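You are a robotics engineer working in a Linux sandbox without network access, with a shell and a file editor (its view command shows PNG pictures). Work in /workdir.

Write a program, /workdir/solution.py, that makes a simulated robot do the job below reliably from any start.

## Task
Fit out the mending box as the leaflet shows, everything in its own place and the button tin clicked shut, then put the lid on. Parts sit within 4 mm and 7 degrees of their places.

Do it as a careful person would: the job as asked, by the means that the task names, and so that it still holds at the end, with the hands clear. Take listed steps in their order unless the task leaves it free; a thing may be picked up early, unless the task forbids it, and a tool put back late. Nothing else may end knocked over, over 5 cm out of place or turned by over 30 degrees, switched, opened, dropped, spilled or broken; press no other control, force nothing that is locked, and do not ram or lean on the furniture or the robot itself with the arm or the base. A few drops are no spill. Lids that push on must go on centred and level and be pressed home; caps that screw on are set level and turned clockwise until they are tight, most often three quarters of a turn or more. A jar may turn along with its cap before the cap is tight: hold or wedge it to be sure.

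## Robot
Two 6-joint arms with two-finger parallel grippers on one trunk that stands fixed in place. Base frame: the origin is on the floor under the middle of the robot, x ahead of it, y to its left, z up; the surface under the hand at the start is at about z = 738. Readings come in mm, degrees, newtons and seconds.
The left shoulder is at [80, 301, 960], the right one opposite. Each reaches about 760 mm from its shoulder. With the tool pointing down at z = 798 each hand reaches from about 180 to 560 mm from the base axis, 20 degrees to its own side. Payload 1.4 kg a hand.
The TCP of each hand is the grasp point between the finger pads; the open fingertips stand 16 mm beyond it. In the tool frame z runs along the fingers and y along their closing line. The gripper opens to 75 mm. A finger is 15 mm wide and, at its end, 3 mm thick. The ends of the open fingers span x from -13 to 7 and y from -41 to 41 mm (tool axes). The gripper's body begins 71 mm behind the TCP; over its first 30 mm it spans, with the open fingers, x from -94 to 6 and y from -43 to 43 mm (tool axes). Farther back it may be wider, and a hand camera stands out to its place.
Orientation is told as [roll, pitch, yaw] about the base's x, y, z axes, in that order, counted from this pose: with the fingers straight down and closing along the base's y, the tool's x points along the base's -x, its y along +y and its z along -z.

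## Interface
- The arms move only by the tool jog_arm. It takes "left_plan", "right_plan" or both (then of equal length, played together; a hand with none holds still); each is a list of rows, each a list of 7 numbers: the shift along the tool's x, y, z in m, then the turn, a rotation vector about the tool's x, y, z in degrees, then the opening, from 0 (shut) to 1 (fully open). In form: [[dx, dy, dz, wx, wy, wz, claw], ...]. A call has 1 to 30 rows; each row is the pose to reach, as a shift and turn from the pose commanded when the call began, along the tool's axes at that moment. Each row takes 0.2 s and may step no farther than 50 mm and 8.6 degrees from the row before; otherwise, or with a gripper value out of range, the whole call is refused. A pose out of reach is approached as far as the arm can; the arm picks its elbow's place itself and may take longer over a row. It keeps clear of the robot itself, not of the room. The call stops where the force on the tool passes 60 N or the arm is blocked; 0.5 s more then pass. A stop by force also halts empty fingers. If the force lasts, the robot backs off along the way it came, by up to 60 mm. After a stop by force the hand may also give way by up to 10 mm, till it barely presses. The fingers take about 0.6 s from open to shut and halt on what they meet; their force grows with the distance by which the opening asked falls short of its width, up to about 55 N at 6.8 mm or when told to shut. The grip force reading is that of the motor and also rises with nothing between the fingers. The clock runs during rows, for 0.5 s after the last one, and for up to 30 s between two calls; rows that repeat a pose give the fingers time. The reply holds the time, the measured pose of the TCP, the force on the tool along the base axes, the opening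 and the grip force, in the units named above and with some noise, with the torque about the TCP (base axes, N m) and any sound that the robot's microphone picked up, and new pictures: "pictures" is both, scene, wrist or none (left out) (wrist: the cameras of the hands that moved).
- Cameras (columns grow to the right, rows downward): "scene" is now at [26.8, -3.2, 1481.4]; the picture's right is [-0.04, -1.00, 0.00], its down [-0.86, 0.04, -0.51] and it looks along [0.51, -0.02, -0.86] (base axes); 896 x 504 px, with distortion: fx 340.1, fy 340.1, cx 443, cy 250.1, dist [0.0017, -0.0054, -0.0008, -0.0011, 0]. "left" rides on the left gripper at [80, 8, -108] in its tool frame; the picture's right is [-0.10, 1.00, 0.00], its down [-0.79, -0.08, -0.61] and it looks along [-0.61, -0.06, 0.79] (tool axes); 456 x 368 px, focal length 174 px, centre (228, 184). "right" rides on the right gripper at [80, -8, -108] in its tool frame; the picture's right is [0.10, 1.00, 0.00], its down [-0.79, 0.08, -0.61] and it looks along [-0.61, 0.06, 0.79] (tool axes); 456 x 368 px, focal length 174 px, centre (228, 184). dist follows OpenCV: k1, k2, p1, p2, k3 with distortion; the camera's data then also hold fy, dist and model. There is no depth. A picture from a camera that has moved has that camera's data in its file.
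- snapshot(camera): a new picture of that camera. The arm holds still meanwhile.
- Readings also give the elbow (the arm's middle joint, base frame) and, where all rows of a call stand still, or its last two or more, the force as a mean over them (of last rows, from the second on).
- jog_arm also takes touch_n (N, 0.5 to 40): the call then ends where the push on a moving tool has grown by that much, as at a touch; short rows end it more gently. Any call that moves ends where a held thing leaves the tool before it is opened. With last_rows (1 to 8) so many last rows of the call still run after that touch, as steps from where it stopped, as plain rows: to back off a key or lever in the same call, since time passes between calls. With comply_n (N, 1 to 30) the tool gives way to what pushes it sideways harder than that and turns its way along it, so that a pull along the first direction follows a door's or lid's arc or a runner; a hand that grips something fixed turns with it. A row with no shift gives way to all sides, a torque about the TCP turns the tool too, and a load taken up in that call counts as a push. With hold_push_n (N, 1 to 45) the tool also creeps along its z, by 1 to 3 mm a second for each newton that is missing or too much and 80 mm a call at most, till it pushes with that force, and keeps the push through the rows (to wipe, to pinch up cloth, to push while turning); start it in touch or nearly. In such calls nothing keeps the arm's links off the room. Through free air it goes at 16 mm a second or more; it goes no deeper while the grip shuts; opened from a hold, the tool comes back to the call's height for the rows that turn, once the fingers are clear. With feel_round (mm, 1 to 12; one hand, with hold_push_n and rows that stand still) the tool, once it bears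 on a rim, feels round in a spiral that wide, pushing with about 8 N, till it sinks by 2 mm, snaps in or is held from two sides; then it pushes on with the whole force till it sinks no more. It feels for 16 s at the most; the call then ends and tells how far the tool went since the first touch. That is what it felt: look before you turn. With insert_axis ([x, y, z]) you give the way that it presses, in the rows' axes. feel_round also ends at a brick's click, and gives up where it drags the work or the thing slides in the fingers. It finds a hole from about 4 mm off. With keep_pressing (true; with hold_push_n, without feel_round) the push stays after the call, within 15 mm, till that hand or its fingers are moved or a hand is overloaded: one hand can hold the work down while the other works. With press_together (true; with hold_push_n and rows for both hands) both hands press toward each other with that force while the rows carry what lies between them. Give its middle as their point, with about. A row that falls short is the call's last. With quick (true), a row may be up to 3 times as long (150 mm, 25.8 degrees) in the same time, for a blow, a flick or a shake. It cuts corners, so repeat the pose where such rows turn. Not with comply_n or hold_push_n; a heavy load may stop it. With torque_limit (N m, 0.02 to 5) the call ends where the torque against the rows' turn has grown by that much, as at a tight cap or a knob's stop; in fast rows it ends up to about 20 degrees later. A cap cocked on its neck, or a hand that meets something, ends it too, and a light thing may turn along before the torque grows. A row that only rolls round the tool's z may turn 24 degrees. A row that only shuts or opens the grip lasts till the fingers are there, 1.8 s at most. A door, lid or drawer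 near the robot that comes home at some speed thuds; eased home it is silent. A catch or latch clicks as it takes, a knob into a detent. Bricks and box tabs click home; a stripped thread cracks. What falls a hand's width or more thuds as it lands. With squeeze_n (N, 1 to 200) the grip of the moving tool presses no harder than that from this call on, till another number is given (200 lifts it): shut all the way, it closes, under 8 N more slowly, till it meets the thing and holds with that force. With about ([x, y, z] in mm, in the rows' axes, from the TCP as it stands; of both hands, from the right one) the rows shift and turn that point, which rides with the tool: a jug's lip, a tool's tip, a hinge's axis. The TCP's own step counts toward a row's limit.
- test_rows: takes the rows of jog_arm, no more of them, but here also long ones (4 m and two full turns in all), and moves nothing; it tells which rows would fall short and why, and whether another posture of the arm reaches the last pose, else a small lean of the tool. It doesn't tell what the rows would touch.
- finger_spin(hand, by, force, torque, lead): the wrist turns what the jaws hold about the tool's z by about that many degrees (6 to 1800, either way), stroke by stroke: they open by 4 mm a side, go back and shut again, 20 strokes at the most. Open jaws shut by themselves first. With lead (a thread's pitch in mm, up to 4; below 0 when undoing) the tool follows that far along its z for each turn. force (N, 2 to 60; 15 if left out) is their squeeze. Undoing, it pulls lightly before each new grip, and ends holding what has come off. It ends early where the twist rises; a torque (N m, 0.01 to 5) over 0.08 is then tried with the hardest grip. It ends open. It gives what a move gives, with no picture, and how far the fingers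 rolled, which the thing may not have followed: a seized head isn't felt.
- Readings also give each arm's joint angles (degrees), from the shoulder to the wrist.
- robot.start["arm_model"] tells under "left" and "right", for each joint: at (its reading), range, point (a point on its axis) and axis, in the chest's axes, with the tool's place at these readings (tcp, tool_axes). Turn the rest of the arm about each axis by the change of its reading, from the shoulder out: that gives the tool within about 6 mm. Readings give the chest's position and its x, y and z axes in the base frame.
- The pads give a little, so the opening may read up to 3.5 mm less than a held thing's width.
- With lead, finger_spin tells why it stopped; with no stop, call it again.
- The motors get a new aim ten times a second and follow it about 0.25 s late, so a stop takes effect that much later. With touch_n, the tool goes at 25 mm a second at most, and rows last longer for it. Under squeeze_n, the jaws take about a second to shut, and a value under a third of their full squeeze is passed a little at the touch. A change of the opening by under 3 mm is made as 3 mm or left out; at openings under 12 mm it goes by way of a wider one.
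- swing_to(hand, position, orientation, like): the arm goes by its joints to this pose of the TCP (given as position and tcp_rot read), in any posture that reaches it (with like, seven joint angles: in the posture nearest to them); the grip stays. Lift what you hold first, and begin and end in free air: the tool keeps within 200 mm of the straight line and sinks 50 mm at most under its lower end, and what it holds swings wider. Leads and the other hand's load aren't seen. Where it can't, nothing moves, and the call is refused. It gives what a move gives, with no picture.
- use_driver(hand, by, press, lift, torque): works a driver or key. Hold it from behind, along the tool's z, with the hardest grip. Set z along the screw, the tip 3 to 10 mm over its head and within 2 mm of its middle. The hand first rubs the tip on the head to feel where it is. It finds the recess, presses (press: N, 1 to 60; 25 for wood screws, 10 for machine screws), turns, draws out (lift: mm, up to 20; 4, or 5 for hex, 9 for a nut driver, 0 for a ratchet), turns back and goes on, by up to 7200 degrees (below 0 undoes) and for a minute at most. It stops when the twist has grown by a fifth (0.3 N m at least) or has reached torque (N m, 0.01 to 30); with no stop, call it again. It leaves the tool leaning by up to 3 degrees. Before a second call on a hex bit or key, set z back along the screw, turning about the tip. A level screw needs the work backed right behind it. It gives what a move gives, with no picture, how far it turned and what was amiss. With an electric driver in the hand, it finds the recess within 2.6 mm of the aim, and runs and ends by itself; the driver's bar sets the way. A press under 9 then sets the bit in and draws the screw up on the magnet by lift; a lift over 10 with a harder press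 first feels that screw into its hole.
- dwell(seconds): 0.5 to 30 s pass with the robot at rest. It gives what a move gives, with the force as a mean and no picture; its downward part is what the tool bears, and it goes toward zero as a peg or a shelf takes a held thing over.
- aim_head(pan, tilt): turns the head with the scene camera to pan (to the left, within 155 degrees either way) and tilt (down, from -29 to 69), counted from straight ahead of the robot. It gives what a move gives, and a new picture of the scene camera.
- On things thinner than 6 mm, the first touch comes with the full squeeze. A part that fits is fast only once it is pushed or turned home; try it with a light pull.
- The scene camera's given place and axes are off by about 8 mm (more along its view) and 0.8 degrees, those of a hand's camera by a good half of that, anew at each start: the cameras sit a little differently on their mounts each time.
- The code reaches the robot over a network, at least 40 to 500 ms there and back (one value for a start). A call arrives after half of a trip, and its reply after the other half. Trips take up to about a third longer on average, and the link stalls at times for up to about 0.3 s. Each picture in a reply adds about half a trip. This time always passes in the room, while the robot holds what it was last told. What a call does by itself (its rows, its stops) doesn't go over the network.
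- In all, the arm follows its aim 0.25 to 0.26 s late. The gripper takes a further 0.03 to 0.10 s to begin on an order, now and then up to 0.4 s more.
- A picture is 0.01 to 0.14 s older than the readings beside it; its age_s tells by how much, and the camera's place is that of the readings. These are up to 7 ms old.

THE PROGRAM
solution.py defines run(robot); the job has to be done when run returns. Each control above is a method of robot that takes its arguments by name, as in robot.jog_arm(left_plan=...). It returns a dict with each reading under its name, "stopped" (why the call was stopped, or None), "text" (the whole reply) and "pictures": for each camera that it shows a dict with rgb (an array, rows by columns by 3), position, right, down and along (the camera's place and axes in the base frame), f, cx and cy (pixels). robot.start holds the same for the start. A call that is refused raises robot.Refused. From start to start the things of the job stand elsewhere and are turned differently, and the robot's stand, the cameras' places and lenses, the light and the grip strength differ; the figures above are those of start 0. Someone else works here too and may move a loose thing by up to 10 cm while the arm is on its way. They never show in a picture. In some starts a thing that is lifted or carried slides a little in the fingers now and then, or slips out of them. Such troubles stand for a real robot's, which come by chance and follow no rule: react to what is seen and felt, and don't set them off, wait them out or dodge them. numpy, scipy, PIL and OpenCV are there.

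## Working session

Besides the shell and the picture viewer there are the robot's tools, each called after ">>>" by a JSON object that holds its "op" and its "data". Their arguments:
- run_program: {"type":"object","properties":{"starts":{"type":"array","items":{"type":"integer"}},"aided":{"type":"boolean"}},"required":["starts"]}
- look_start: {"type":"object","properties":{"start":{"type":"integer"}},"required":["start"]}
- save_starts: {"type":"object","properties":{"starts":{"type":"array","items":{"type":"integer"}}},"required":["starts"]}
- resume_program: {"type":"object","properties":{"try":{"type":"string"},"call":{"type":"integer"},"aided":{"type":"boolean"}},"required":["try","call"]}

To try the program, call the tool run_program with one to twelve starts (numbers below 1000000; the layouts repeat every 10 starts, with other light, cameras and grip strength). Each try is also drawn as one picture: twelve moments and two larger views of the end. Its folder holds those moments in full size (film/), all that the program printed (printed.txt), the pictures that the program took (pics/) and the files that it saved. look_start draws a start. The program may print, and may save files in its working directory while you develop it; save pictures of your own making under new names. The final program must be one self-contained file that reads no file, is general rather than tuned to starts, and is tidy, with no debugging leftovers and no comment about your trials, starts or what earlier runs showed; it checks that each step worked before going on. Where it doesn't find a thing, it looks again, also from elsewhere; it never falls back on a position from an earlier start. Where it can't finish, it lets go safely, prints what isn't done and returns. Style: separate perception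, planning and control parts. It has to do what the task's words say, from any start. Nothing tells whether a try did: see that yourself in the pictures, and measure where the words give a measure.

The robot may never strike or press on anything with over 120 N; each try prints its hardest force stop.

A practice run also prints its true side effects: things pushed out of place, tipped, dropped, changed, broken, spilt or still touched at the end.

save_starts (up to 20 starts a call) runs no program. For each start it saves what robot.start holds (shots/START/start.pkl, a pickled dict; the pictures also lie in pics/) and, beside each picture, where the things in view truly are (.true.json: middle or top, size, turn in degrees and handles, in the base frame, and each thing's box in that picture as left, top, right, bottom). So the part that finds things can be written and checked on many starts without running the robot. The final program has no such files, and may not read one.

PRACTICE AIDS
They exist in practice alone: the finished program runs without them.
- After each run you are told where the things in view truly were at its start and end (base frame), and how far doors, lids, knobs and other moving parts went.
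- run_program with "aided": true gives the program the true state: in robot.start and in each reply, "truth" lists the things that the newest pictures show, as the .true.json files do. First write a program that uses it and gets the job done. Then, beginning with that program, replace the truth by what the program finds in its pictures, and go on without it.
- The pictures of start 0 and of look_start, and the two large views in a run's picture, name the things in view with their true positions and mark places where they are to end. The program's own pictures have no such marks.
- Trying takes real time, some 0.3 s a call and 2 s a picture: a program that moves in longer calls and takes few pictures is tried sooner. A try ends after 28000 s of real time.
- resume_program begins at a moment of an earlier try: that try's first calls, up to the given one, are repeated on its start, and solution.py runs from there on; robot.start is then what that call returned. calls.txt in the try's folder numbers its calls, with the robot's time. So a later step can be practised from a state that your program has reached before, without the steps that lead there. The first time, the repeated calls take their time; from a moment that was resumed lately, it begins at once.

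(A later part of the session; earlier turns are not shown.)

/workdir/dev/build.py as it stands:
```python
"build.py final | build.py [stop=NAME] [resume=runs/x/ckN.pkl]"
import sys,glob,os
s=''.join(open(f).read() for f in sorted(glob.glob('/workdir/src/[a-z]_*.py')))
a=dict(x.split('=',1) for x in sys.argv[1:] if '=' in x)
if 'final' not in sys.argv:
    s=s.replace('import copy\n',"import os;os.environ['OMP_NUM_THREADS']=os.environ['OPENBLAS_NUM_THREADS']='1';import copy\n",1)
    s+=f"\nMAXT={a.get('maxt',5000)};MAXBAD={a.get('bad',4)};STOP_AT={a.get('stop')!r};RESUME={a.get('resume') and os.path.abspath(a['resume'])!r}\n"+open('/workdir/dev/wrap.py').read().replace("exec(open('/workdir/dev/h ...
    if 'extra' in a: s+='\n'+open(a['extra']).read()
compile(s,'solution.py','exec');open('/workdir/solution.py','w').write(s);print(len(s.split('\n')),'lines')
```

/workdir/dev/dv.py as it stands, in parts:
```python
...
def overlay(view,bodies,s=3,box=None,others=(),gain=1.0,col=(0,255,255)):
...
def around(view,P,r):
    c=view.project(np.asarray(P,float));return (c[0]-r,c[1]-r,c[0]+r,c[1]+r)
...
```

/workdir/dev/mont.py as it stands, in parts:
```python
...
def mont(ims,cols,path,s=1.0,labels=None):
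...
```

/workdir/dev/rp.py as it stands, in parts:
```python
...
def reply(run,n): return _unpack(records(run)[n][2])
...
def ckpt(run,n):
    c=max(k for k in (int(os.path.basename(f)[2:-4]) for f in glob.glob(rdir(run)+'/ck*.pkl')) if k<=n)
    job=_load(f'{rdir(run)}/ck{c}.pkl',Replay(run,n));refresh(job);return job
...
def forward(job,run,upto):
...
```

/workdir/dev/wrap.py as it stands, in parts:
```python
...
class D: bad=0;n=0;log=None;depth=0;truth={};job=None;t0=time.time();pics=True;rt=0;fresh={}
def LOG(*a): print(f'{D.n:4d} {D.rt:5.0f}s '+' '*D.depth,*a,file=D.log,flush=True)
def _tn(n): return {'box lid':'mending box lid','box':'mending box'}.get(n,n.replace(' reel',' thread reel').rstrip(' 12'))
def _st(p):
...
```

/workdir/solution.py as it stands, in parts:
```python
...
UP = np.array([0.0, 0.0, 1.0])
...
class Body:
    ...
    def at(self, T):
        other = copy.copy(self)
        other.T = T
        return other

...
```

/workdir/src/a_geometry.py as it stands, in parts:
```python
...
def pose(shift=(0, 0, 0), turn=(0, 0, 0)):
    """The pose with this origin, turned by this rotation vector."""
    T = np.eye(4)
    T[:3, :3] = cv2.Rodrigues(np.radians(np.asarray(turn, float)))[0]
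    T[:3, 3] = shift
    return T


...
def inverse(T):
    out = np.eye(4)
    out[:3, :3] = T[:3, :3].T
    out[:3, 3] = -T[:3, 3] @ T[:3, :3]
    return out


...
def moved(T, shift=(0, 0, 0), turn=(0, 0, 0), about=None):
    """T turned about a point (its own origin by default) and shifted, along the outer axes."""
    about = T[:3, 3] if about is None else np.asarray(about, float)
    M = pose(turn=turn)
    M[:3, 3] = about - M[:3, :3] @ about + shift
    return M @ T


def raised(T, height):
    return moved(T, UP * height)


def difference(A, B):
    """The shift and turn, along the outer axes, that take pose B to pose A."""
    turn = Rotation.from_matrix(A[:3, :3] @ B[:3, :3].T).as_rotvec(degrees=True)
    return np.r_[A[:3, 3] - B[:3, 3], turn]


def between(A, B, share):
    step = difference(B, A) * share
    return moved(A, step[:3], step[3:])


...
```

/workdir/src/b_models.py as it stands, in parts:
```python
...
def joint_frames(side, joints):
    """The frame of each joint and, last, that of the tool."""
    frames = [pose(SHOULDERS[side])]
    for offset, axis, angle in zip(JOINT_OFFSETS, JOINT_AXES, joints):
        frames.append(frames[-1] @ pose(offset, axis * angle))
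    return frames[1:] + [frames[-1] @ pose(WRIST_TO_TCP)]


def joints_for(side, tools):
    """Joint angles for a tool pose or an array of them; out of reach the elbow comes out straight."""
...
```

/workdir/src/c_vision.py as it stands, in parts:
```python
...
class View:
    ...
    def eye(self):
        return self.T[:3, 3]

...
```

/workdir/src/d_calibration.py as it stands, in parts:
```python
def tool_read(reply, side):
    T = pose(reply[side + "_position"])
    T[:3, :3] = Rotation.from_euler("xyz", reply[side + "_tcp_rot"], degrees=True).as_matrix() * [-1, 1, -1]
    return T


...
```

View /workdir/v/m.png

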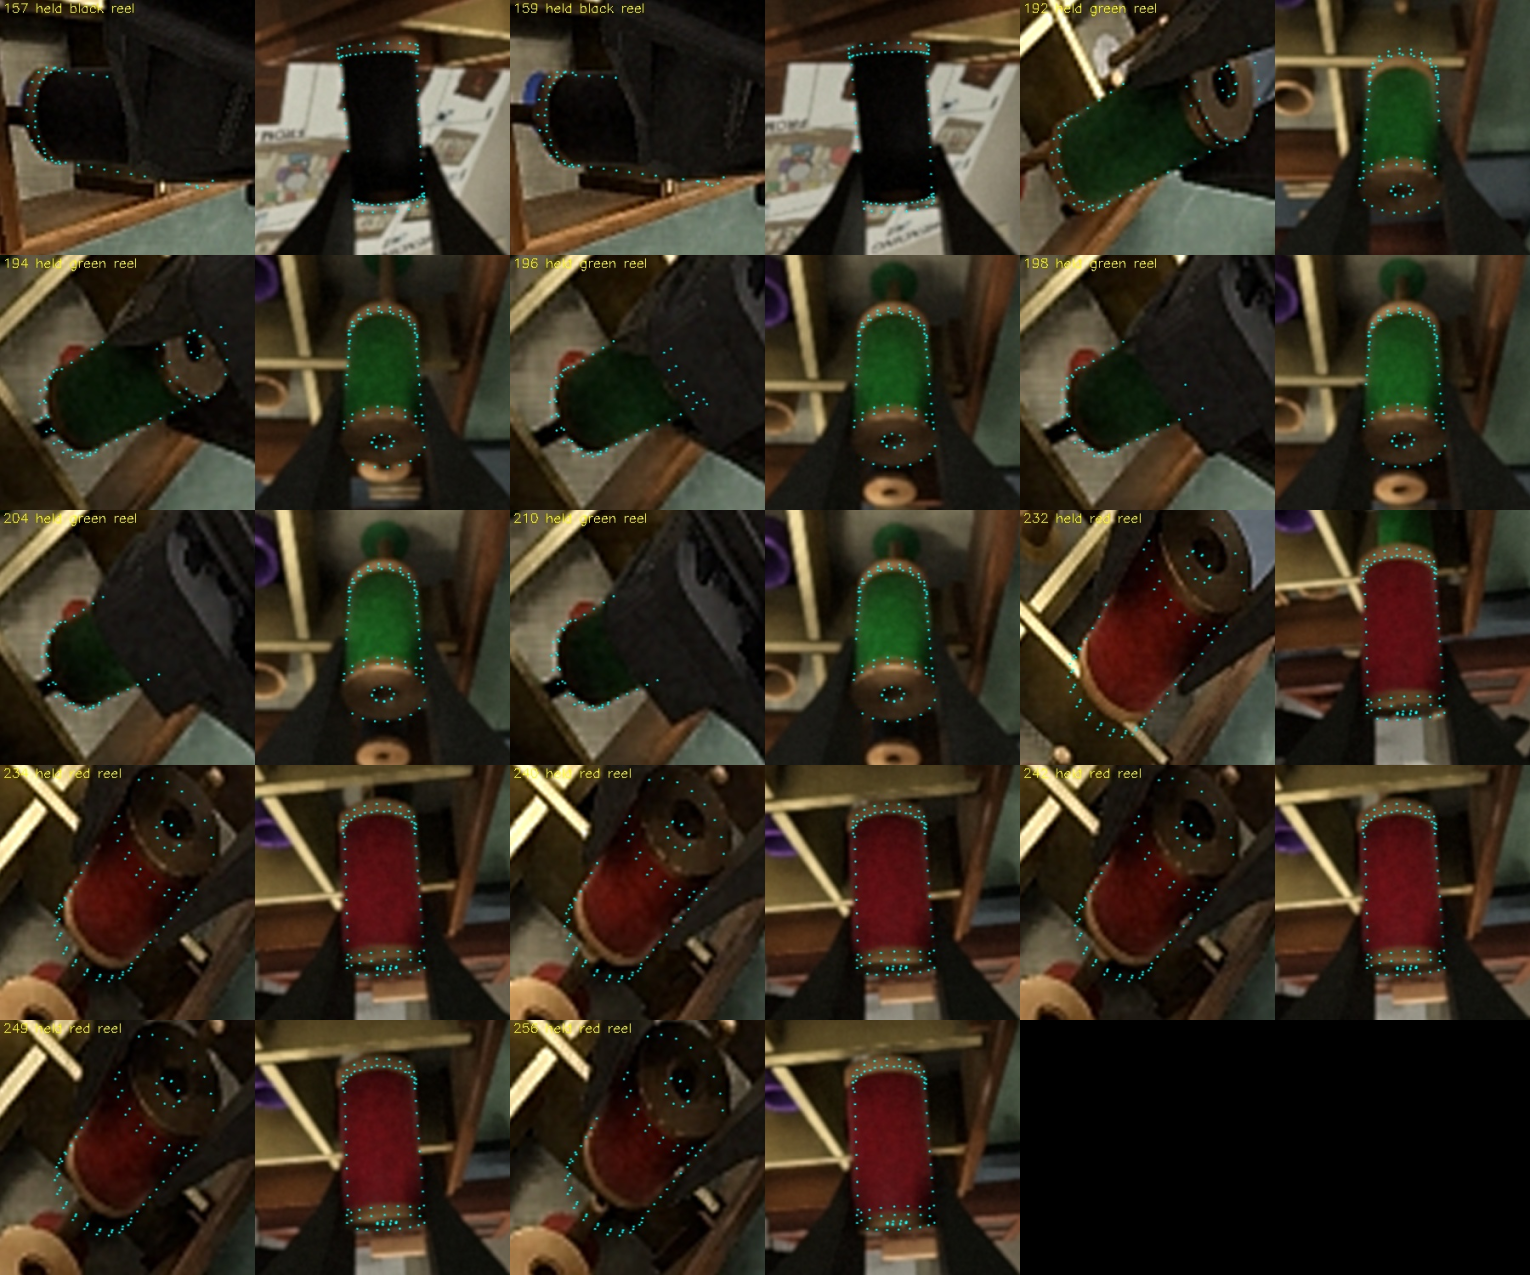

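```bash
cd /workdir && cat > /tmp/a.py <<'E'
exec(open('/workdir/dev/rp.py').read())
for n in (157,194,234):
    o=reply('010',n)
    for t in o['truth']:
        if 'reel' in t['name'] or t['name']=='mending box': print(n,{k:v for k,v in t.items() if k not in('box','boxes')})
E
python /tmp/a.py | cut -c1-330; cat dev/shapes.py | head -40; python - <<'E'
import json,glob
for s in range(10):
    f=glob.glob(f'/workdir/shots/{s}/**/*scene*.true.json',recursive=True)
    if not f: continue
    T=json.load(open(f[0]));T=T if isinstance(T,list) else T.get('things',T)
    print(s,[(t['name'][:9],t.get('size')) for t in T if 'reel' in t['name'] or t['name']=='mending box'][:4])
E
```

```text
157 {'name': 'mending box', 'centre': [408.0, 14.0, 772.0], 'size': [293.0, 192.0, 59.0], 'yaw': -109.0, 'tilt': 0, 'foot_top_z': [743.0, 802.0]}
157 {'name': 'white thread reel', 'centre': [489.0, 215.0, 775.0], 'size': [26.0, 26.0, 53.0], 'yaw': -105.0, 'tilt': 0, 'foot_top_z': [749.0, 802.0]}
157 {'name': 'yellow thread reel', 'centre': [439.0, 221.0, 775.0], 'size': [26.0, 26.0, 53.0], 'yaw': -150.0, 'tilt': 0, 'foot_top_z': [749.0, 802.0]}
157 {'name': 'red thread reel', 'centre': [688.0, 293.0, 769.0], 'size': [26.0, 26.0, 53.0], 'yaw': 36.0, 'tilt': 0, 'foot_top_z': [743.0, 795.0]}
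157 {'name': 'green thread reel', 'centre': [524.0, 346.0, 775.0], 'size': [26.0, 26.0, 53.0], 'yaw': -105.0, 'tilt': 0, 'foot_top_z': [749.0, 802.0]}
157 {'name': 'blue thread reel', 'centre': [591.0, 238.0, 775.0], 'size': [26.0, 26.0, 53.0], 'yaw': 166.0, 'tilt': 0, 'foot_top_z': [749.0, 802.0]}
157 {'name': 'black thread reel', 'centre': [418.0, -111.0, 820.0], 'size': [26.0, 26.0, 53.0], 'yaw': 30.0, 'tilt': 2, 'foot_top_z': [793.0, 847.0]}
194 {'name': 'mending box', 'centre': [408.0, 14.0, 772.0], 'size': [293.0, 192.0, 59.0], 'yaw': -109.0, 'tilt': 0, 'foot_top_z': [743.0, 802.0]}
194 {'name': 'red thread reel', 'centre': [688.0, 293.0, 769.0], 'size': [26.0, 26.0, 53.0], 'yaw': 36.0, 'tilt': 0, 'foot_top_z': [743.0, 795.0]}
194 {'name': 'green thread reel', 'centre': [449.0, -27.0, 823.0], 'size': [26.0, 26.0, 53.0], 'yaw': 63.0, 'tilt': 1, 'foot_top_z': [796.0, 849.0]}
194 {'name': 'blue thread reel', 'centre': [591.0, 238.0, 775.0], 'size': [26.0, 26.0, 53.0], 'yaw': 166.0, 'tilt': 0, 'foot_top_z': [749.0, 802.0]}
194 {'name': 'black thread reel', 'centre': [421.0, -110.0, 779.0], 'size': [26.0, 26.0, 53.0], 'yaw': 31.0, 'tilt': 0, 'foot_top_z': [753.0, 806.0]}
234 {'name': 'mending box', 'centre': [408.0, 14.0, 772.0], 'size': [293.0, 192.0, 59.0], 'yaw': -109.0, 'tilt': 0, 'foot_top_z': [743.0, 802.0]}
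234 {'name': 'red thread reel', 'centre': [466.0, 20.0, 823.0], 'size': [26.0, 26.0, 53.0], 'yaw': -62.0, 'tilt': 1, 'foot_top_z': [796.0, 849.0]}
234 {'name': 'green thread reel', 'centre': [451.0, -23.0, 779.0], 'size': [26.0, 26.0, 53.0], 'yaw': 63.0, 'tilt': 0, 'foot_top_z': [753.0, 806.0]}
234 {'name': 'blue thread reel', 'centre': [591.0, 238.0, 775.0], 'size': [26.0, 26.0, 53.0], 'yaw': 166.0, 'tilt': 0, 'foot_top_z': [749.0, 802.0]}
234 {'name': 'black thread reel', 'centre': [421.0, -110.0, 779.0], 'size': [26.0, 26.0, 53.0], 'yaw': 31.0, 'tilt': 0, 'foot_top_z': [753.0, 806.0]}
def turned(profile,paint,bore=0): return [Round((a[0],b[0]),(a[1],b[1]),paint,bore) for a,b in zip(profile,profile[1:])]
def arc(z,r,h,angles): return [(z+h*np.sin(a),r*np.cos(a)) for a in np.radians(angles)]
def G(p): return type('P',(),p)
def reel(p,c='green'):
    g=G(p);return [Round((0,g.f),g.r,'beech',g.b),Round((g.f,g.h-g.f),g.t,c),Round((g.h-g.f,g.h),g.r,'beech',g.b),Round((.3,g.h-.3),g.b,'hole')]
def case(p,c='green'):
    g=G(p);return [Round((0,g.c),g.r,c)]+turned([(g.c,g.rc),(g.d,g.rc),(g.h,g.rt)],'white')
def thimble(p,c='gold'):
    g=G(p);return [Round((0,g.f),g.r,c,g.b)]+turned([(g.f,g.r1),(g.d,g.r2),(g.h,g.r3)],c)+[Round((.3,g.f),g.b,'hole')]
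def cushion(p,c=0):
    g=G(p);return [Round((0,g.f),(g.r0,g.r1),'oak')]+turned(arc(g.z,g.r,g.h,[-35,-12,12,35,58,80]),'crimson')
def tin(p,c=0):
    g=G(p);return [Round((0,g.h),g.r,'tin',g.b),Round((0,g.h-g.d),g.b,'buttons')]
def tinlid(p,c=0):
    g=G(p);return turned([(0,g.r),(g.d,g.r),(g.h,g.r1)],'silver')
def mushroom(p,c=0):
    g=G(p);return [Round((0,g.z-5),g.s,'oak')]+turned(arc(g.z,g.r,g.h,[-35,-12,12,35,58,80]),'orange')
def tape(p,c=0):
    g=G(p);u=ring(24)[:,:2]@[[.9914,.1305],[-.1305,.9914]];u=u/((np.abs(u)**g.n).sum(1)**(1/g.n))[:,None]
    return [Hull([(x*g.a,y*g.b,z) for x,y in u for z in(0,g.t)],'pink'),Round((-.2,g.t+.2),g.r,'white')]
def lid(p,c=0):
    g=G(p);return frame_solids((145-g.w,95-g.w),(145,95),(0,g.z1),'walnut')+frame_solids((g.ix,g.iy),(145,95),(g.z1,g.z2),'walnut')+[block((-g.ix,g.ix),(-g.bar,g.bar),(g.z1,g.z2),'walnut'),block((-g.hx,g.hx),(-g.hy,g.hy),(g.z2,g.h),'beech')]
def longdiv(p,c=0):
    g=G(p);return [block((-g.l,g.l),(-g.t,g.t),(0,g.n),'ply')]+[block(x,(-g.t,g.t),(g.n,g.h),'ply') for x in((-g.l,-g.x-g.w),(-g.x+g.w,g.x-g.w),(g.x+g.w,g.l))]
def shortdiv(p,c=0):
    g=G(p);return [block((-g.l,g.l),(-g.t,g.t),(g.n,g.h),'ply')]+[block(x,(-g.t,g.t),(0,g.n),'ply') for x in((-g.l,g.x-g.w),(g.x+g.w,g.l))]
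def tray(p,c=0):
    g=G(p);return [block((-g.a+g.w,g.a-g.w),(-g.b+g.w,g.b-g.w),(0,6),'tray')]+frame_solids((g.a-g.w,g.b-g.w),(g.a,g.b),(0,g.h),'tray')
def peg(p,c=0): g=G(p);return [Round((0,g.h),g.r,'beech')]
def stand(p,c=0): g=G(p);return [Round((0,g.h),g.r,'beech',g.b)]
PAR=dict(reel=dict(f=3,r=13,b=4.5,t=12.4,h=52),case=dict(c=44,r=7.5,rc=8,d=58,h=63,rt=6),thimble=dict(f=2,r=9.8,b=7,r1=9.3,d=20,r2=8.2,h=22,r3=6.5),
 cushion=dict(f=16,r0=23,r1=24,z=28,r=26.2,h=24),tin=dict(h=40,r=22,b=20,d=2),tinlid=dict(r=24,d=10,h=12,r1=22.5),mushroom=dict(z=50,s=9,r=21,h=15),
 tape=dict(a=25,b=25,t=19,n=3.5,r=10),lid=dict(w=5,z1=38,z2=44,ix=131,iy=81,bar=9,hx=38,hy=6.5,h=65),longdiv=dict(l=134.3,t=2,n=21,h=42,x=45,w=3.5),shortdiv=dict(l=84.3,t=2,n=21,h=42,x=20,w=3.5),
 tray=dict(a=160,b=139,w=4,h=10),peg=dict(h=20,r=5.4),stand=dict(h=12,r=11.5,b=9))
if os.path.exists('/workdir/dev/par.json'): PAR.update(json.load(open('/workdir/dev/par.json')))
0 [('mending b', [278.0, 182.0, 56.0]), ('white thr', [25.0, 25.0, 50.0]), ('yellow th', [25.0, 25.0, 50.0]), ('red threa', [25.0, 25.0, 50.0])]
1 [('mending b', [289.0, 189.0, 58.0]), ('white thr', [26.0, 26.0, 52.0]), ('yellow th', [26.0, 26.0, 52.0]), ('red threa', [26.0, 26.0, 52.0])]
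2 [('mending b', [270.0, 177.0, 54.0]), ('white thr', [24.0, 24.0, 48.0]), ('yellow th', [24.0, 24.0, 48.0]), ('red threa', [24.0, 24.0, 48.0])]
3 [('mending b', [293.0, 192.0, 59.0]), ('white thr', [26.0, 26.0, 53.0]), ('yellow th', [26.0, 26.0, 53.0]), ('red threa', [26.0, 26.0, 53.0])]
4 [('mending b', [304.0, 199.0, 61.0]), ('white thr', [27.0, 27.0, 54.0]), ('yellow th', [27.0, 27.0, 54.0]), ('red threa', [27.0, 27.0, 54.0])]
5 [('mending b', [298.0, 195.0, 60.0]), ('white thr', [27.0, 27.0, 53.0]), ('yellow th', [27.0, 27.0, 53.0]), ('red threa', [27.0, 27.0, 53.0])]
6 [('mending b', [277.0, 181.0, 55.0]), ('white thr', [25.0, 25.0, 50.0]), ('yellow th', [25.0, 25.0, 50.0]), ('red threa', [25.0, 25.0, 50.0])]
7 [('mending b', [275.0, 180.0, 55.0]), ('white thr', [25.0, 25.0, 49.0]), ('yellow th', [25.0, 25.0, 49.0]), ('red threa', [25.0, 25.0, 49.0])]
8 [('mending b', [276.0, 181.0, 55.0]), ('white thr', [25.0, 25.0, 49.0]), ('yellow th', [25.0, 25.0, 49.0]), ('red threa', [25.0, 25.0, 49.0])]
9 [('mending b', [308.0, 202.0, 62.0]), ('white thr', [28.0, 28.0, 55.0]), ('yellow th', [28.0, 28.0, 55.0]), ('red threa', [28.0, 28.0, 55.0])]
```

```bash
cd /workdir && cat > /tmp/a.py <<'E'
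exec(open('/workdir/dev/rp.py').read())
D.log=open('/dev/null','w')
job=ckpt('010',169);w=job.world
V=forward(job,'010',240)
pickle.dump(0,open('/dev/null','wb'))
ims=[]
for n,name in ((194,'green reel'),(226,'red reel'),(234,'red reel')):
    p=[p for p in w.parts if p.name==name][0]
    t=[t for t in reply('010',n)['truth'] if t['name']==_tn(name)][0]
    b=p.at(pose(np.array(t['centre'])+[1.9,.6,-1.6]-UP*26.3))
    for v in V[n]:
        bx=around(v,b.centre,52)
        ims+=[overlay(v,[],3.6,bx,gain=1.5),overlay(v,[b]+v.hands[:1]+[h for h in v.hands[1:] if h.name=='hand'],3.6,bx,gain=1.5)]
mont(ims,4,'v/m.png')
E
python /tmp/a.py
```

```text
(no output)
```

View /workdir/v/m.png

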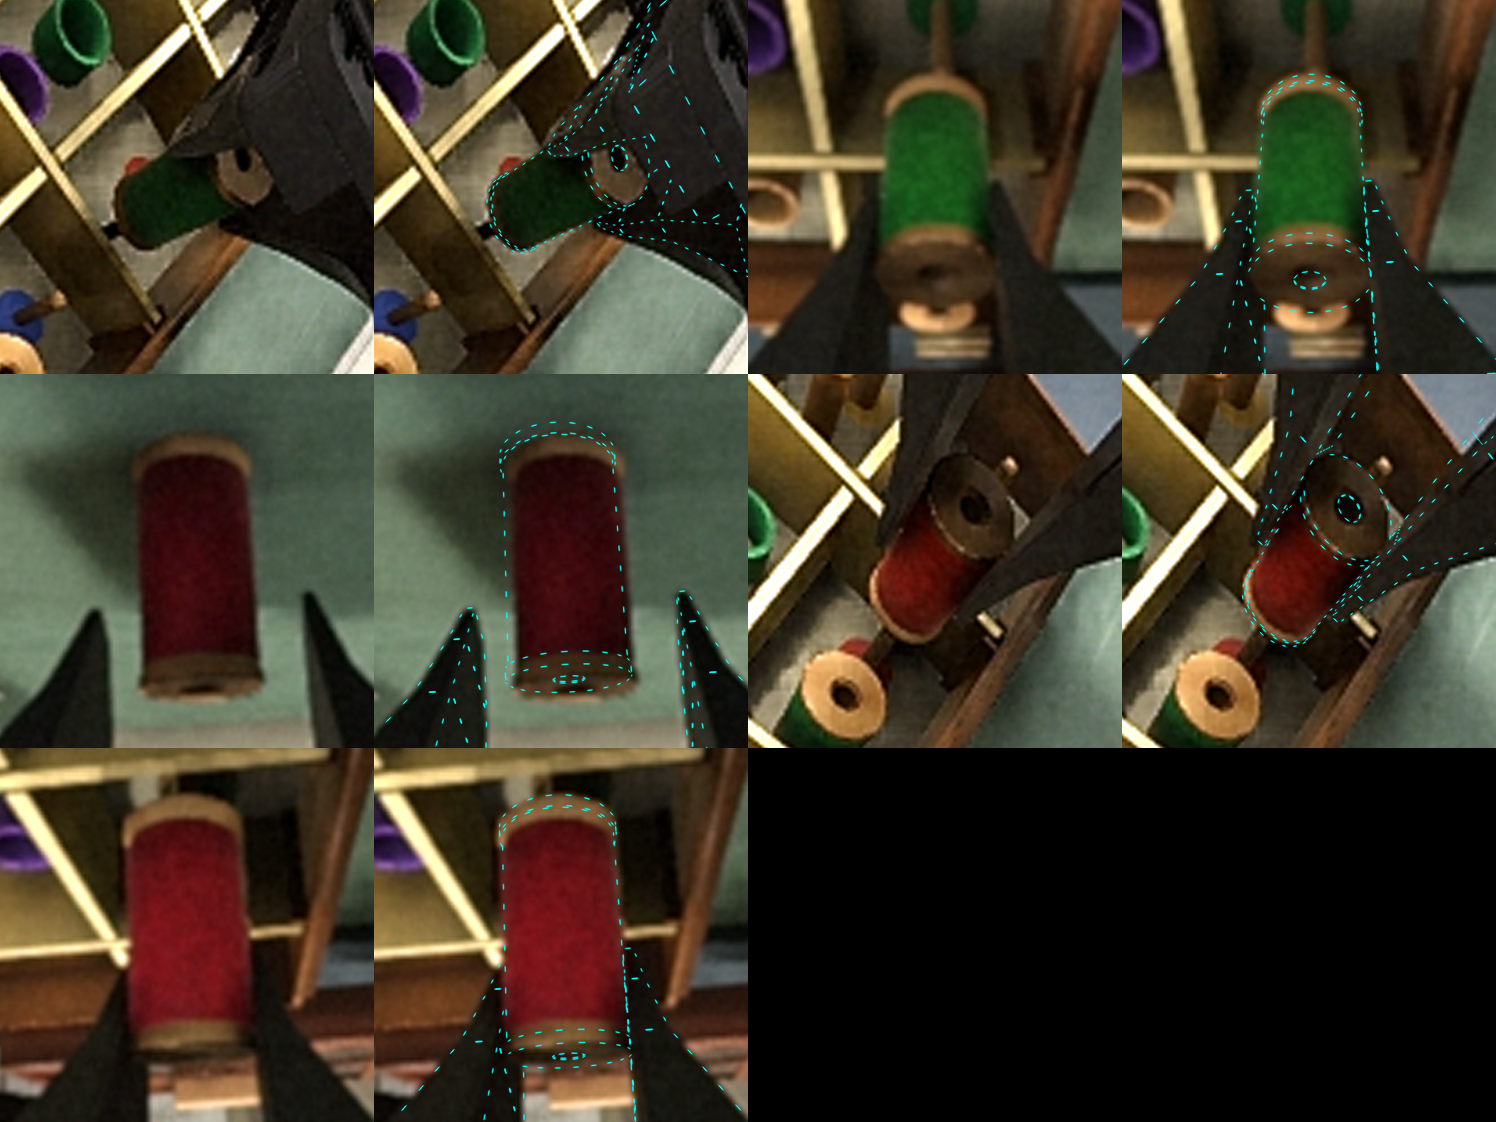

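```bash
cd /workdir && cp -r src /tmp/src_bak2 && cat > dev/ex5.py <<'E'
def run(robot):
    f=open('log.txt','w');side='left';S={'c':tool_read(robot.start,side),'o':robot.start};R=[]
    def go(tag,poses,**kw):
        rows=[]
        for T in poses:
            s=difference(inverse(S['c'])@T,np.eye(4));rows.append(np.r_[s[:3]/1000,s[3:],0].tolist())
        o=robot.jog_arm(left_plan=rows,**kw);S['c']=poses[-1];note(tag,o)
    def note(tag,o):
        r=tool_read(o,side);R.append((tag,o['t'],S['c'],r,o['left_contact_force']))
        print(f"{tag:10s} {o['t']:.1f}",(r[:3,3]-S['c'][:3,3]).round(1),(joints_for(side,r)-joints_for(side,S['c'])).round(2).tolist(),o['left_contact_force'],file=f,flush=True)
    H=raised(S['c'],40)
    go('up',[raised(S['c'],20),H])
    for k in range(5): note('dwell',robot.dwell(seconds=0.5))
    for k in range(4): go('hold',[H])
    q=joints_for(side,H);fix=inverse(joint_frames(side,q)[-1])@H
    J=lambda dq:joint_frames(side,q+dq)[-1]@fix
    for a in (.1,.2,.3,.6,.4,.2,-.2):
        go(f'j1 {a}',[J(np.array([a,0,0,0,0,0]))])
        for k in range(2): go('hold',[S['c']])
    rng=np.random.default_rng(0)
    for mode in ('plain','rows5','dither','dither2'):
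        for k in range(7):
            T=moved(H,rng.normal(0,1.8,3),rng.normal(0,1,3));dq=joints_for(side,T)-q
            if mode=='plain': go(mode,[T])
            if mode=='rows5': go(mode,[between(S['c'],T,s) for s in (.2,.4,.6,.8,1,1,1,1)])
            if mode=='dither': go(mode,[J(dq+a*(-1)**i*np.array([1,1,-1,1,1,1])) for i,a in enumerate(np.linspace(.7,0,12))])
            if mode=='dither2': go(mode,[J(dq+a*(-1)**i*np.array([1,1,-1,1,1,1])) for i,a in enumerate(np.linspace(.5,0,8)) for _ in (0,1)])
            go('hold',[S['c']])
    pickle.dump(R,open('R.pkl','wb'))
E
python dev/build.py extra=dev/ex5.py; cat dev/fit2.py | head -75
```

```text
2278 lines
exec(open('/workdir/dev/det1.py').read().split("if __name__")[0])
import scipy.sparse as sps
def bundle(items,PARS,spans,sig=2.5,camsig=(1.5,.4),fixed=()):
    "items: dict(kind,arg,T,scale,views,group); views have .hand,.fix"
    keys=[(k,q) for k in sorted({i['kind'] for i in items}) for q in PARS[k] if (k,q) not in fixed];n=len(keys)+1
    views=list({id(v):v for i in items for v in i['views']}.values());vi={id(v):k for k,v in enumerate(views)}
    N=n+6*len(views)+6*len(items);cur=np.zeros(N)
    pri=np.r_[[1/sig**2]*(n-1),1/3**2,np.concatenate([1/np.repeat(camsig,3)**2*(400 if v.camera=='scene' else 1) for v in views]),np.concatenate([1/np.array(i.get('sig',[9,9,.3,.2,.2,30.]))**2 for i in items])]
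    for span in spans:
        cache={}
        def body(it,q=None):
            key=(it['kind'],it['arg'],q)
            if key not in cache:
                p=dict(PARS[it['kind']])
                if q: p[q]+=1e-5
                cache[key]=Body('x',globals()[it['kind']](p,it['arg']))
            b=cache[key].at(it['T']);b.scale=it['scale'];b.name=id(it);return b
        O=[];Js=[]
        for ii,it in enumerate(items):
            b=body(it);oth=[body(j) for j in items if j['group']==it['group']];c=b.centre
            for v in it['views']:
                o=Outline(v,b,oth+v.hand)
                if len(o)<10: continue
                o.match(span);J=np.zeros((len(o),N))
                for k,(kk,q) in enumerate(keys):
                    if kk!=it['kind']: continue
                    bb=body(it,q);Q=bb.edges(v.eye)[0]
                    if len(Q)>o.index.max():
                        d=((v.project(bb.outward(Q[o.index]))-o.pixels)*o.normals).sum(1)/1e-5;J[:,k]=np.where(abs(d)<30,d,0)
                Tv=v.T;Tb=b.T
                for k,e in enumerate(np.eye(6)*1e-4):
                    v.T=moved(Tv,e[:3],e[3:]);J[:,n+6*vi[id(v)]+k]=o.offsets()/1e-4;v.T=Tv
                    b.T=moved(Tb,e[:3],e[3:],c);J[:,n+6*len(views)+6*ii+k]=o.offsets()/1e-4;b.T=Tb
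                J[:,n-1]=J[:,n+6*len(views)+6*ii+2]
                O.append(o);Js.append(sps.csr_matrix(J))
        J=sps.vstack(Js).tocsr();st=np.zeros(N)
        for sp in np.geomspace(span*.8,.45,8):
            W=[];Y=[]
            for o,j in zip(O,Js):
                now=j@st;y,sc=o.best(now,sp);Y.append(y);W.append(np.clip((sc-.3)/.5,0,1)**2/(1+((y-now)/sp/1.5)**2)**2/sp**2)
            W=np.concatenate(W);Y=np.concatenate(Y);st=np.linalg.solve((J.T@sps.diags(W)@J).toarray()+np.diag(pri),J.T@(W*Y)-pri*cur)
        cur+=st
        for (k,q),e in zip(keys,st): PARS[k][q]=round(float(PARS[k][q]+e),2)
        for v,e in zip(views,st[n:].reshape(-1,6)): v.T=moved(v.T,e[:3],e[3:])
        for it,e in zip(items,st[n+6*len(views):].reshape(-1,6)): it['T']=moved(it['T'],e[:3]+UP*st[n-1],e[3:],body(it).centre)
        print(span,len(Y),'inl',np.mean(abs(Y-J@st)<.7).round(3),'dz',cur[n-1].round(2),flush=True)
    cache={}
    for it in items: it['body']=body(it)
if __name__=='__main__':
    PAR['tin']['h']=48;PAR['case']['c']=41
    kinds={'green thread reel':('reel','green'),'yellow thread reel':('reel','yellow'),'purple needle case':('case','purple'),'green needle case':('case','green'),'gold thimble':('thimble','gold'),'pin cushion':('cushion',0),'tin':('tin',0),'tinlid':('tinlid',0),'mushroom':('mushroom',0),'tape':('tape',0)}
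    items=[]
    for s in (1,2,3,5,6,7,8,9):
        D=pickle.load(open(f'dev/det1_{s}.pkl','rb'));V=[getview(s,i) for i in (5,*range(39,45))];T=truth(s,6);T2=truth(s)
        for n,(k,a) in kinds.items():
            b=Body(n,K[n][0],D[n],V[0].scale);c=b.centre
            if n in T and (length((c-T[n]['centre'])[:2])>7 or length(np.subtract(T[n]['centre'],T2[n]['centre']))>1): continue
            if b.foot<V[0].table+3: continue
            items.append(dict(kind=k,arg=a,T=D[n],scale=b.scale,group=s,name=n,views=[v for v in V if v.shows(v.project(c),10)]))
    bundle(items,PAR,(6,5,5,4,3,3,2,2),fixed=[('tape','n')])
    for k in {k for k,a in kinds.values()}: print(k,PAR[k])
    json.dump(PAR,open('dev/par.json','w'));pickle.dump([{k:i[k] for k in('name','group','T')}|{'views':[v.T for v in i['views']]} for i in items],open('dev/fit2.pkl','wb'))
    ims=[]
    for n in ['green thread reel','purple needle case','gold thimble','pin cushion','tin','tinlid','mushroom','tape']:
        row=[]
        for it in [i for i in items if i['name']==n][:5]:
            b=it['body'];c=b.centre;w=b.outward(b.corners)
            v=max(it['views'],key=lambda v:np.mean(trace(v.hand,v.eye,unit(w-v.eye))[2]<0)**3/((c-v.eye)@v.T[:3,2])*(1.25+unit(c-v.eye)[2])*v.shows(v.project(c),30))
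            row.append(overlay(patch(v,c,b.reach*2.3,200,1.25),[b],1))
        ims+=(row+[row[0]*0]*5)[:5]
    mont(ims,5,'v/a.png')
```

>>> {"op": "resume_program", "data": {"try": "010_start3", "call": 196, "aided": true}}

```text
start 3: the program ran to its end; ended at 629 s after 87 calls; force stops 0; side effects: mb reel green is still touched; picture: runs/011_start3/film.png
truly, at the start (base frame, mm): mending box middle [407.0, 14.0, 772.0], turned -109.0 degrees; long divider middle [347.0, -236.0, 770.0], turned -16.0 degrees; short divider middle [319.0, -171.0, 770.0], turned -16.0 degrees; short divider middle [398.0, -222.0, 770.0], turned -16.0 degrees; mending box lid middle [315.0, -347.0, 781.0], turned -16.0 degrees; white thread reel middle [489.0, 215.0, 775.0], turned -105.0 degrees; yellow thread reel middle [439.0, 221.0, 775.0], turned -150.0 degrees; red thread reel middle [688.0, 293.0, 769.0], turned 36.0 degrees; green thread reel middle [524.0, 346.0, 775.0], turned -105.0 degrees; blue thread reel middle [591.0, 238.0, 775.0], turned 166.0 degrees; black thread reel middle [788.0, 337.0, 769.0], turned 4.0 degrees; gold thimble middle [382.0, 233.0, 758.0], turned 164.0 degrees; silver thimble middle [428.0, 469.0, 760.0], turned 7.0 degrees; green needle case middle [427.0, 325.0, 781.0], turned 15.0 degrees; purple needle case middle [490.0, 456.0, 781.0], turned -76.0 degrees; pin cushion middle [541.0, 411.0, 776.0], turned -105.0 degrees
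truly, at the end (base frame, mm): mending box middle [408.0, 14.0, 772.0], turned -109.0 degrees; long divider middle [427.0, 8.0, 774.0], turned 71.0 degrees; short divider middle [423.0, 57.0, 774.0], turned -19.0 degrees; short divider middle [393.0, -29.0, 774.0], turned -19.0 degrees; mending box lid middle [315.0, -347.0, 781.0], turned -16.0 degrees; red thread reel middle [688.0, 293.0, 769.0], turned 36.0 degrees; green thread reel middle [451.0, -23.0, 865.0], turned 62.0 degrees; black thread reel middle [421.0, -110.0, 779.0], turned 31.0 degrees; silver thimble middle [428.0, 469.0, 760.0], turned 7.0 degrees; green needle case middle [427.0, 325.0, 781.0], turned 15.0 degrees; purple needle case middle [490.0, 456.0, 781.0], turned -76.0 degrees; pin cushion middle [541.0, 411.0, 776.0], turned -105.0 degrees; tape measure middle [362.0, 344.0, 774.0], turned -59.0 degrees; darning mushroom middle [450.0, 365.0, 781.0], turned -105.0 degrees; button tin lid middle [393.0, 451.0, 755.0], turned -105.0 degrees; divider tray middle [328.0, -302.0, 751.0], turned -106.0 degrees
```

```bash
cd /workdir && sed -E 's/ +/ /g; s/, / /g; s/0\././g' runs/011_start3/log.txt | cut -c1-110
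```

```text
up 501.0 [ 1.1 -1.3 1.5] [-.04 .04 -.42 -.07 -.03 -.02] [-.6 2.2 .3]
dwell 502.2 [ .8 -.5 .8] [.01 .09 -.36 .04 -.02 -.03] [.8 -.1 .6]
dwell 503.5 [ .8 -.5 .8] [.01 .09 -.36 .04 -.02 -.03] [.2 .0 .6]
dwell 504.7 [ .8 -.5 .8] [.01 .09 -.36 .04 -.02 -.03] [-.1 -.2 1.4]
dwell 505.9 [ .8 -.5 .8] [.01 .09 -.36 .04 -.02 -.03] [.3 -.7 .2]
dwell 507.1 [ .8 -.5 .8] [.01 .09 -.36 .04 -.02 -.03] [1.2 -.5 .4]
hold 508.1 [ .8 -.5 .8] [.01 .09 -.36 .04 -.02 -.03] [1.3 -.6 .1]
hold 509.0 [ .8 -.5 .8] [.01 .09 -.36 .04 -.02 -.03] [.0 -.3 .0]
hold 509.9 [ .8 -.5 .8] [.01 .09 -.36 .04 -.02 -.03] [1.4 -.7 .7]
hold 51.8 [ .8 -.5 .8] [.01 .09 -.36 .04 -.02 -.03] [.9 -.2 .4]
j1 .1 511.8 [-.3 -.3 . ] [-.06 -.27 .53 -.36 -.06 -.08] [1.5 -.7 -.3]
hold 512.7 [-.3 -.3 -.2] [-.04 -.04 .13 -.1 -.0 -.04] [.6 -.7 -.6]
hold 513.6 [-.3 -.3 -.2] [-.04 -.04 .13 -.1 -.0 -.04] [.5 -1.1 .5]
j1 .2 514.5 [ .3 -.7 .5] [-.04 -.15 .18 -.24 -.01 .02] [-1.0 1.2 -.8]
hold 515.5 [ .3 -.7 .5] [-.04 -.15 .18 -.24 -.01 .02] [-.1 .9 -.3]
hold 516.4 [ .3 -.7 .5] [-.04 -.15 .18 -.24 -.01 .02] [-1.5 .3 -.2]
j1 .3 517.4 [-.6 .2 -.3] [-.03 -.4 .85 -.43 .01 .07] [-2.6 1.0 -.3]
hold 518.3 [ .2 -.3 .8] [-.0 -.02 -.14 .04 .04 .07] [-.8 1.5 .2]
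hold 519.2 [ .2 -.3 .8] [-.0 -.02 -.14 .04 .04 .07] [-.8 .3 -.2]
j1 .6 52.2 [ .6 -1.4 1.5] [-.07 .03 -.4 -.01 .01 -.14] [-2.5 .6 .1]
hold 521.1 [ .6 -1.4 1.7] [-.07 .05 -.49 .06 .01 -.14] [-1.6 .3 .5]
hold 522.0 [ .6 -1.4 1.7] [-.07 .05 -.49 .06 .01 -.14] [-1.3 1.3 -1.0]
j1 .4 523.0 [ 1.2 -.5 1.8] [.05 .02 -.44 .05 .01 -.12] [.8 -.4 .3]
hold 523.9 [ 1.2 -.5 1.8] [.05 .02 -.44 .05 .01 -.12] [.9 -.9 -.3]
hold 524.8 [ 1.2 -.5 1.8] [.05 .02 -.44 .05 .01 -.12] [-.3 -.6 .3]
j1 .2 526.1 [ .7 -.3 .9] [-.05 -.02 -.16 -.02 -.24 .01] [1.4 -2.5 .0]
hold 527.0 [.1 .1 .3] [-.06 .07 -.19 .15 -.22 .04] [.6 -1.3 .4]
hold 528.0 [.1 .1 .3] [-.06 .07 -.19 .15 -.22 .04] [2.1 -2.1 .8]
j1 -.2 528.9 [ .8 -. 2.2] [-.02 .14 -.78 .46 -.22 .14] [-1.6 1.9 .0]
hold 529.8 [ .9 -.1 2.4] [-.04 -.0 -.53 .25 -.29 .01] [-1.5 1.1 -1.0]
hold 53.7 [ .9 -.1 2.4] [-.04 -.0 -.53 .25 -.29 .01] [-1.2 .3 -.9]
plain 531.8 [.1 .4 .3] [.07 -.77 1.41 -.85 .1 .17] [-1.7 2.6 -.7]
hold 532.7 [.2 .1 .8] [.03 -.78 1.32 -.85 .04 .12] [-.8 .1 1.1]
plain 533.6 [-.6 .7 .3] [-.08 -.48 .85 -.35 -.26 .17] [1.6 -1.3 .5]
hold 534.5 [-.6 .9 -. ] [-.06 -.57 1.09 -.51 -.27 .09] [1.9 -2.0 .7]
plain 535.5 [.4 .9 .2] [.12 -.24 .4 -.22 .05 -.05] [1.6 -.2 .2]
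hold 536.4 [.3 .9 .1] [.12 -.28 .5 -.28 .05 -.06] [.4 -.7 .1]
plain 537.4 [ .9 -.9 1.3] [-.06 .01 -.32 -.0 -.12 .15] [-1.7 1.6 -.4]
hold 538.3 [ .8 -1.2 1.9] [-.06 .02 -.49 .1 -.03 .14] [-1.7 1.2 -.4]
plain 539.2 [-. .5 -.5] [-.07 -.53 1.14 -.74 -.35 -.11] [2.1 -1.8 -.4]
hold 54.2 [-. .6 -.6] [-.06 -.58 1.24 -.8 -.35 -.1] [2.1 -1.4 .0]
plain 541.1 [ 1. -.3 1.1] [.0 -.35 .43 -.43 -.1 .25] [-2.3 1.3 -.6]
hold 542.0 [ .5 -.6 1.7] [-.06 -.41 .42 -.36 -.1 .19] [-1.9 1.4 .1]
plain 543.0 [.4 . .1] [-.01 -.19 .36 -.28 -.1 .08] [2.2 -1.1 .8]
hold 543.9 [ .3 . -.3] [-.02 -.29 .63 -.46 -.11 .08] [1.2 -2.3 .1]
rows5 546.2 [ .7 -.8 1.5] [-.09 .49 -1.34 .6 -.19 .03] [-.8 .4 .1]
hold 547.1 [ .7 -.8 1.5] [-.09 .49 -1.34 .6 -.19 .03] [-.6 -.1 1.4]
rows5 549.4 [-.4 .1 .1] [-.1 .14 -.28 .28 -.26 -.06] [-.7 .7 .1]
hold 55.4 [-.4 .1 .1] [-.1 .14 -.28 .28 -.26 -.06] [-.4 .2 .7]
rows5 552.7 [ .4 -.2 1.3] [-.04 -.33 .33 -.3 -.18 -.07] [-1.7 .7 -.9]
hold 553.6 [ .4 -.2 1.3] [-.04 -.33 .33 -.3 -.18 -.07] [-.2 1.2 -.5]
rows5 555.9 [.2 .1 .1] [-.05 -.08 .15 -.09 -.18 .14] [.6 -.8 .0]
hold 556.9 [.2 .1 .1] [-.05 -.08 .15 -.09 -.18 .14] [.4 -.9 -.6]
rows5 559.2 [-1. .6 -.1] [-.15 -.03 .09 .19 -.42 -.09] [1.8 -1.9 .0]
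hold 56.1 [-1. .6 -.1] [-.15 -.03 .09 .19 -.42 -.09] [2.0 -1.4 .5]
rows5 562.4 [-.1 .2 .5] [.01 -.09 .05 .05 .02 .15] [-1.6 1.5 -1.3]
hold 563.4 [ .5 -.2 1.2] [.0 .19 -.64 .38 -.03 .12] [-.7 .5 -.9]
rows5 565.7 [-.7 -.2 -.2] [-.09 -.69 1.38 -.95 -.09 -.33] [1.1 -1.6 .0]
hold 566.6 [-.7 -.2 -.2] [-.09 -.69 1.38 -.95 -.09 -.33] [1.8 -1.6 .4]
dither 569.7 [ 1.1 -.2 1.4] [.04 .08 -.47 .16 -.03 .18] [-2.4 1.7 -.3]
hold 57.6 [ 1.1 -.2 1.4] [.04 .08 -.47 .16 -.03 .18] [-1.6 .5 -.9]
dither 573.8 [ .4 -.3 1.4] [-.09 -.38 .43 -.37 -.27 .0] [-1.2 1.3 -.3]
hold 574.7 [ .4 -.4 1.4] [-.1 -.35 .36 -.34 -.28 -.01] [-1.4 1.0 .3]
dither 577.8 [-.4 .6 -.9] [-.07 .29 -.35 .37 -.25 .05] [.6 -1.4 -.6]
hold 578.8 [-.4 .6 -.9] [-.07 .29 -.35 .37 -.25 .05] [.7 -1.5 1.2]
dither 581.9 [ .8 -.6 1.7] [-.05 .22 -.81 .42 -.15 .13] [.2 .1 .0]
hold 582.8 [ .8 -.6 1.7] [-.05 .22 -.81 .42 -.15 .13] [.6 .6 .6]
dither 585.9 [ 1.3 -.3 1.5] [.01 -.48 .58 -.61 -.17 .0] [-1.2 1.1 .0]
hold 586.9 [ 1.3 -.3 1.5] [.01 -.48 .58 -.61 -.17 .0] [-1.4 1.1 -.7]
dither 59.0 [ 2.7 -2. -.2] [-.07 -3.69 7.54 -4.86 -.3 .11] [.1 -.1 .1]
hold 59.9 [ 2.6 -2. -.2] [-.08 -3.82 7.78 -4.99 -.3 .1] [.2 -.3 -.2]
dither 594.0 [ .1 -. .8] [-.08 -.63 1.03 -.71 -.26 -.01] [-.7 -.1 -.2]
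hold 595.0 [ .1 -. .8] [-.08 -.63 1.03 -.71 -.26 -.01] [-.7 .2 -1.0]
dither2 598.9 [ .9 -.4 1.6] [-.01 -.18 -.02 -.1 -.1 .22] [-.8 1.0 -.7]
hold 599.8 [ .9 -.4 1.6] [-.01 -.18 -.02 -.1 -.1 .22] [-1.8 .9 -.8]
dither2 603.7 [ 4.5 -4. -1. ] [-.11 -1.08 2.41 -2.78 -.29 -.19] [.5 -.4 -.7]
hold 604.6 [ 4.5 -4. -1. ] [-.11 -1.08 2.41 -2.78 -.29 -.19] [-.1 -.5 -.6]
dither2 608.6 [.4 .2 .1] [-.09 -.34 .65 -.5 -.4 -.14] [.3 .6 -.7]
hold 609.5 [.4 .2 .1] [-.09 -.34 .65 -.5 -.4 -.14] [-.1 -1.1 -.8]
dither2 613.4 [. .2 .6] [-.06 -.16 .17 -.05 -.23 .04] [1.0 -.4 -.3]
hold 614.3 [. .2 .6] [-.06 -.16 .17 -.05 -.23 .04] [.1 -1.0 .1]
dither2 618.3 [.4 . .7] [-.07 -.17 .18 -.18 -.33 -.11] [1.4 -1.5 .3]
hold 619.2 [.4 . .7] [-.07 -.17 .18 -.18 -.33 -.11] [1.6 -.7 .3]
dither2 623.1 [-. .1 .8] [-.1 -.08 -.03 .08 -.31 .01] [-.4 .7 .3]
hold 624.0 [-. .1 .8] [-.1 -.08 -.03 .08 -.31 .01] [-1.3 1.1 .2]
dither2 628.0 [ 1.2 -.3 1.7] [.01 -.05 -.3 .0 -.15 -.03] [-2.3 1.2 -.4]
hold 628.9 [ 1.2 -.3 1.7] [.01 -.05 -.3 .0 -.15 -.03] [-2.1 1.0 .0]
```

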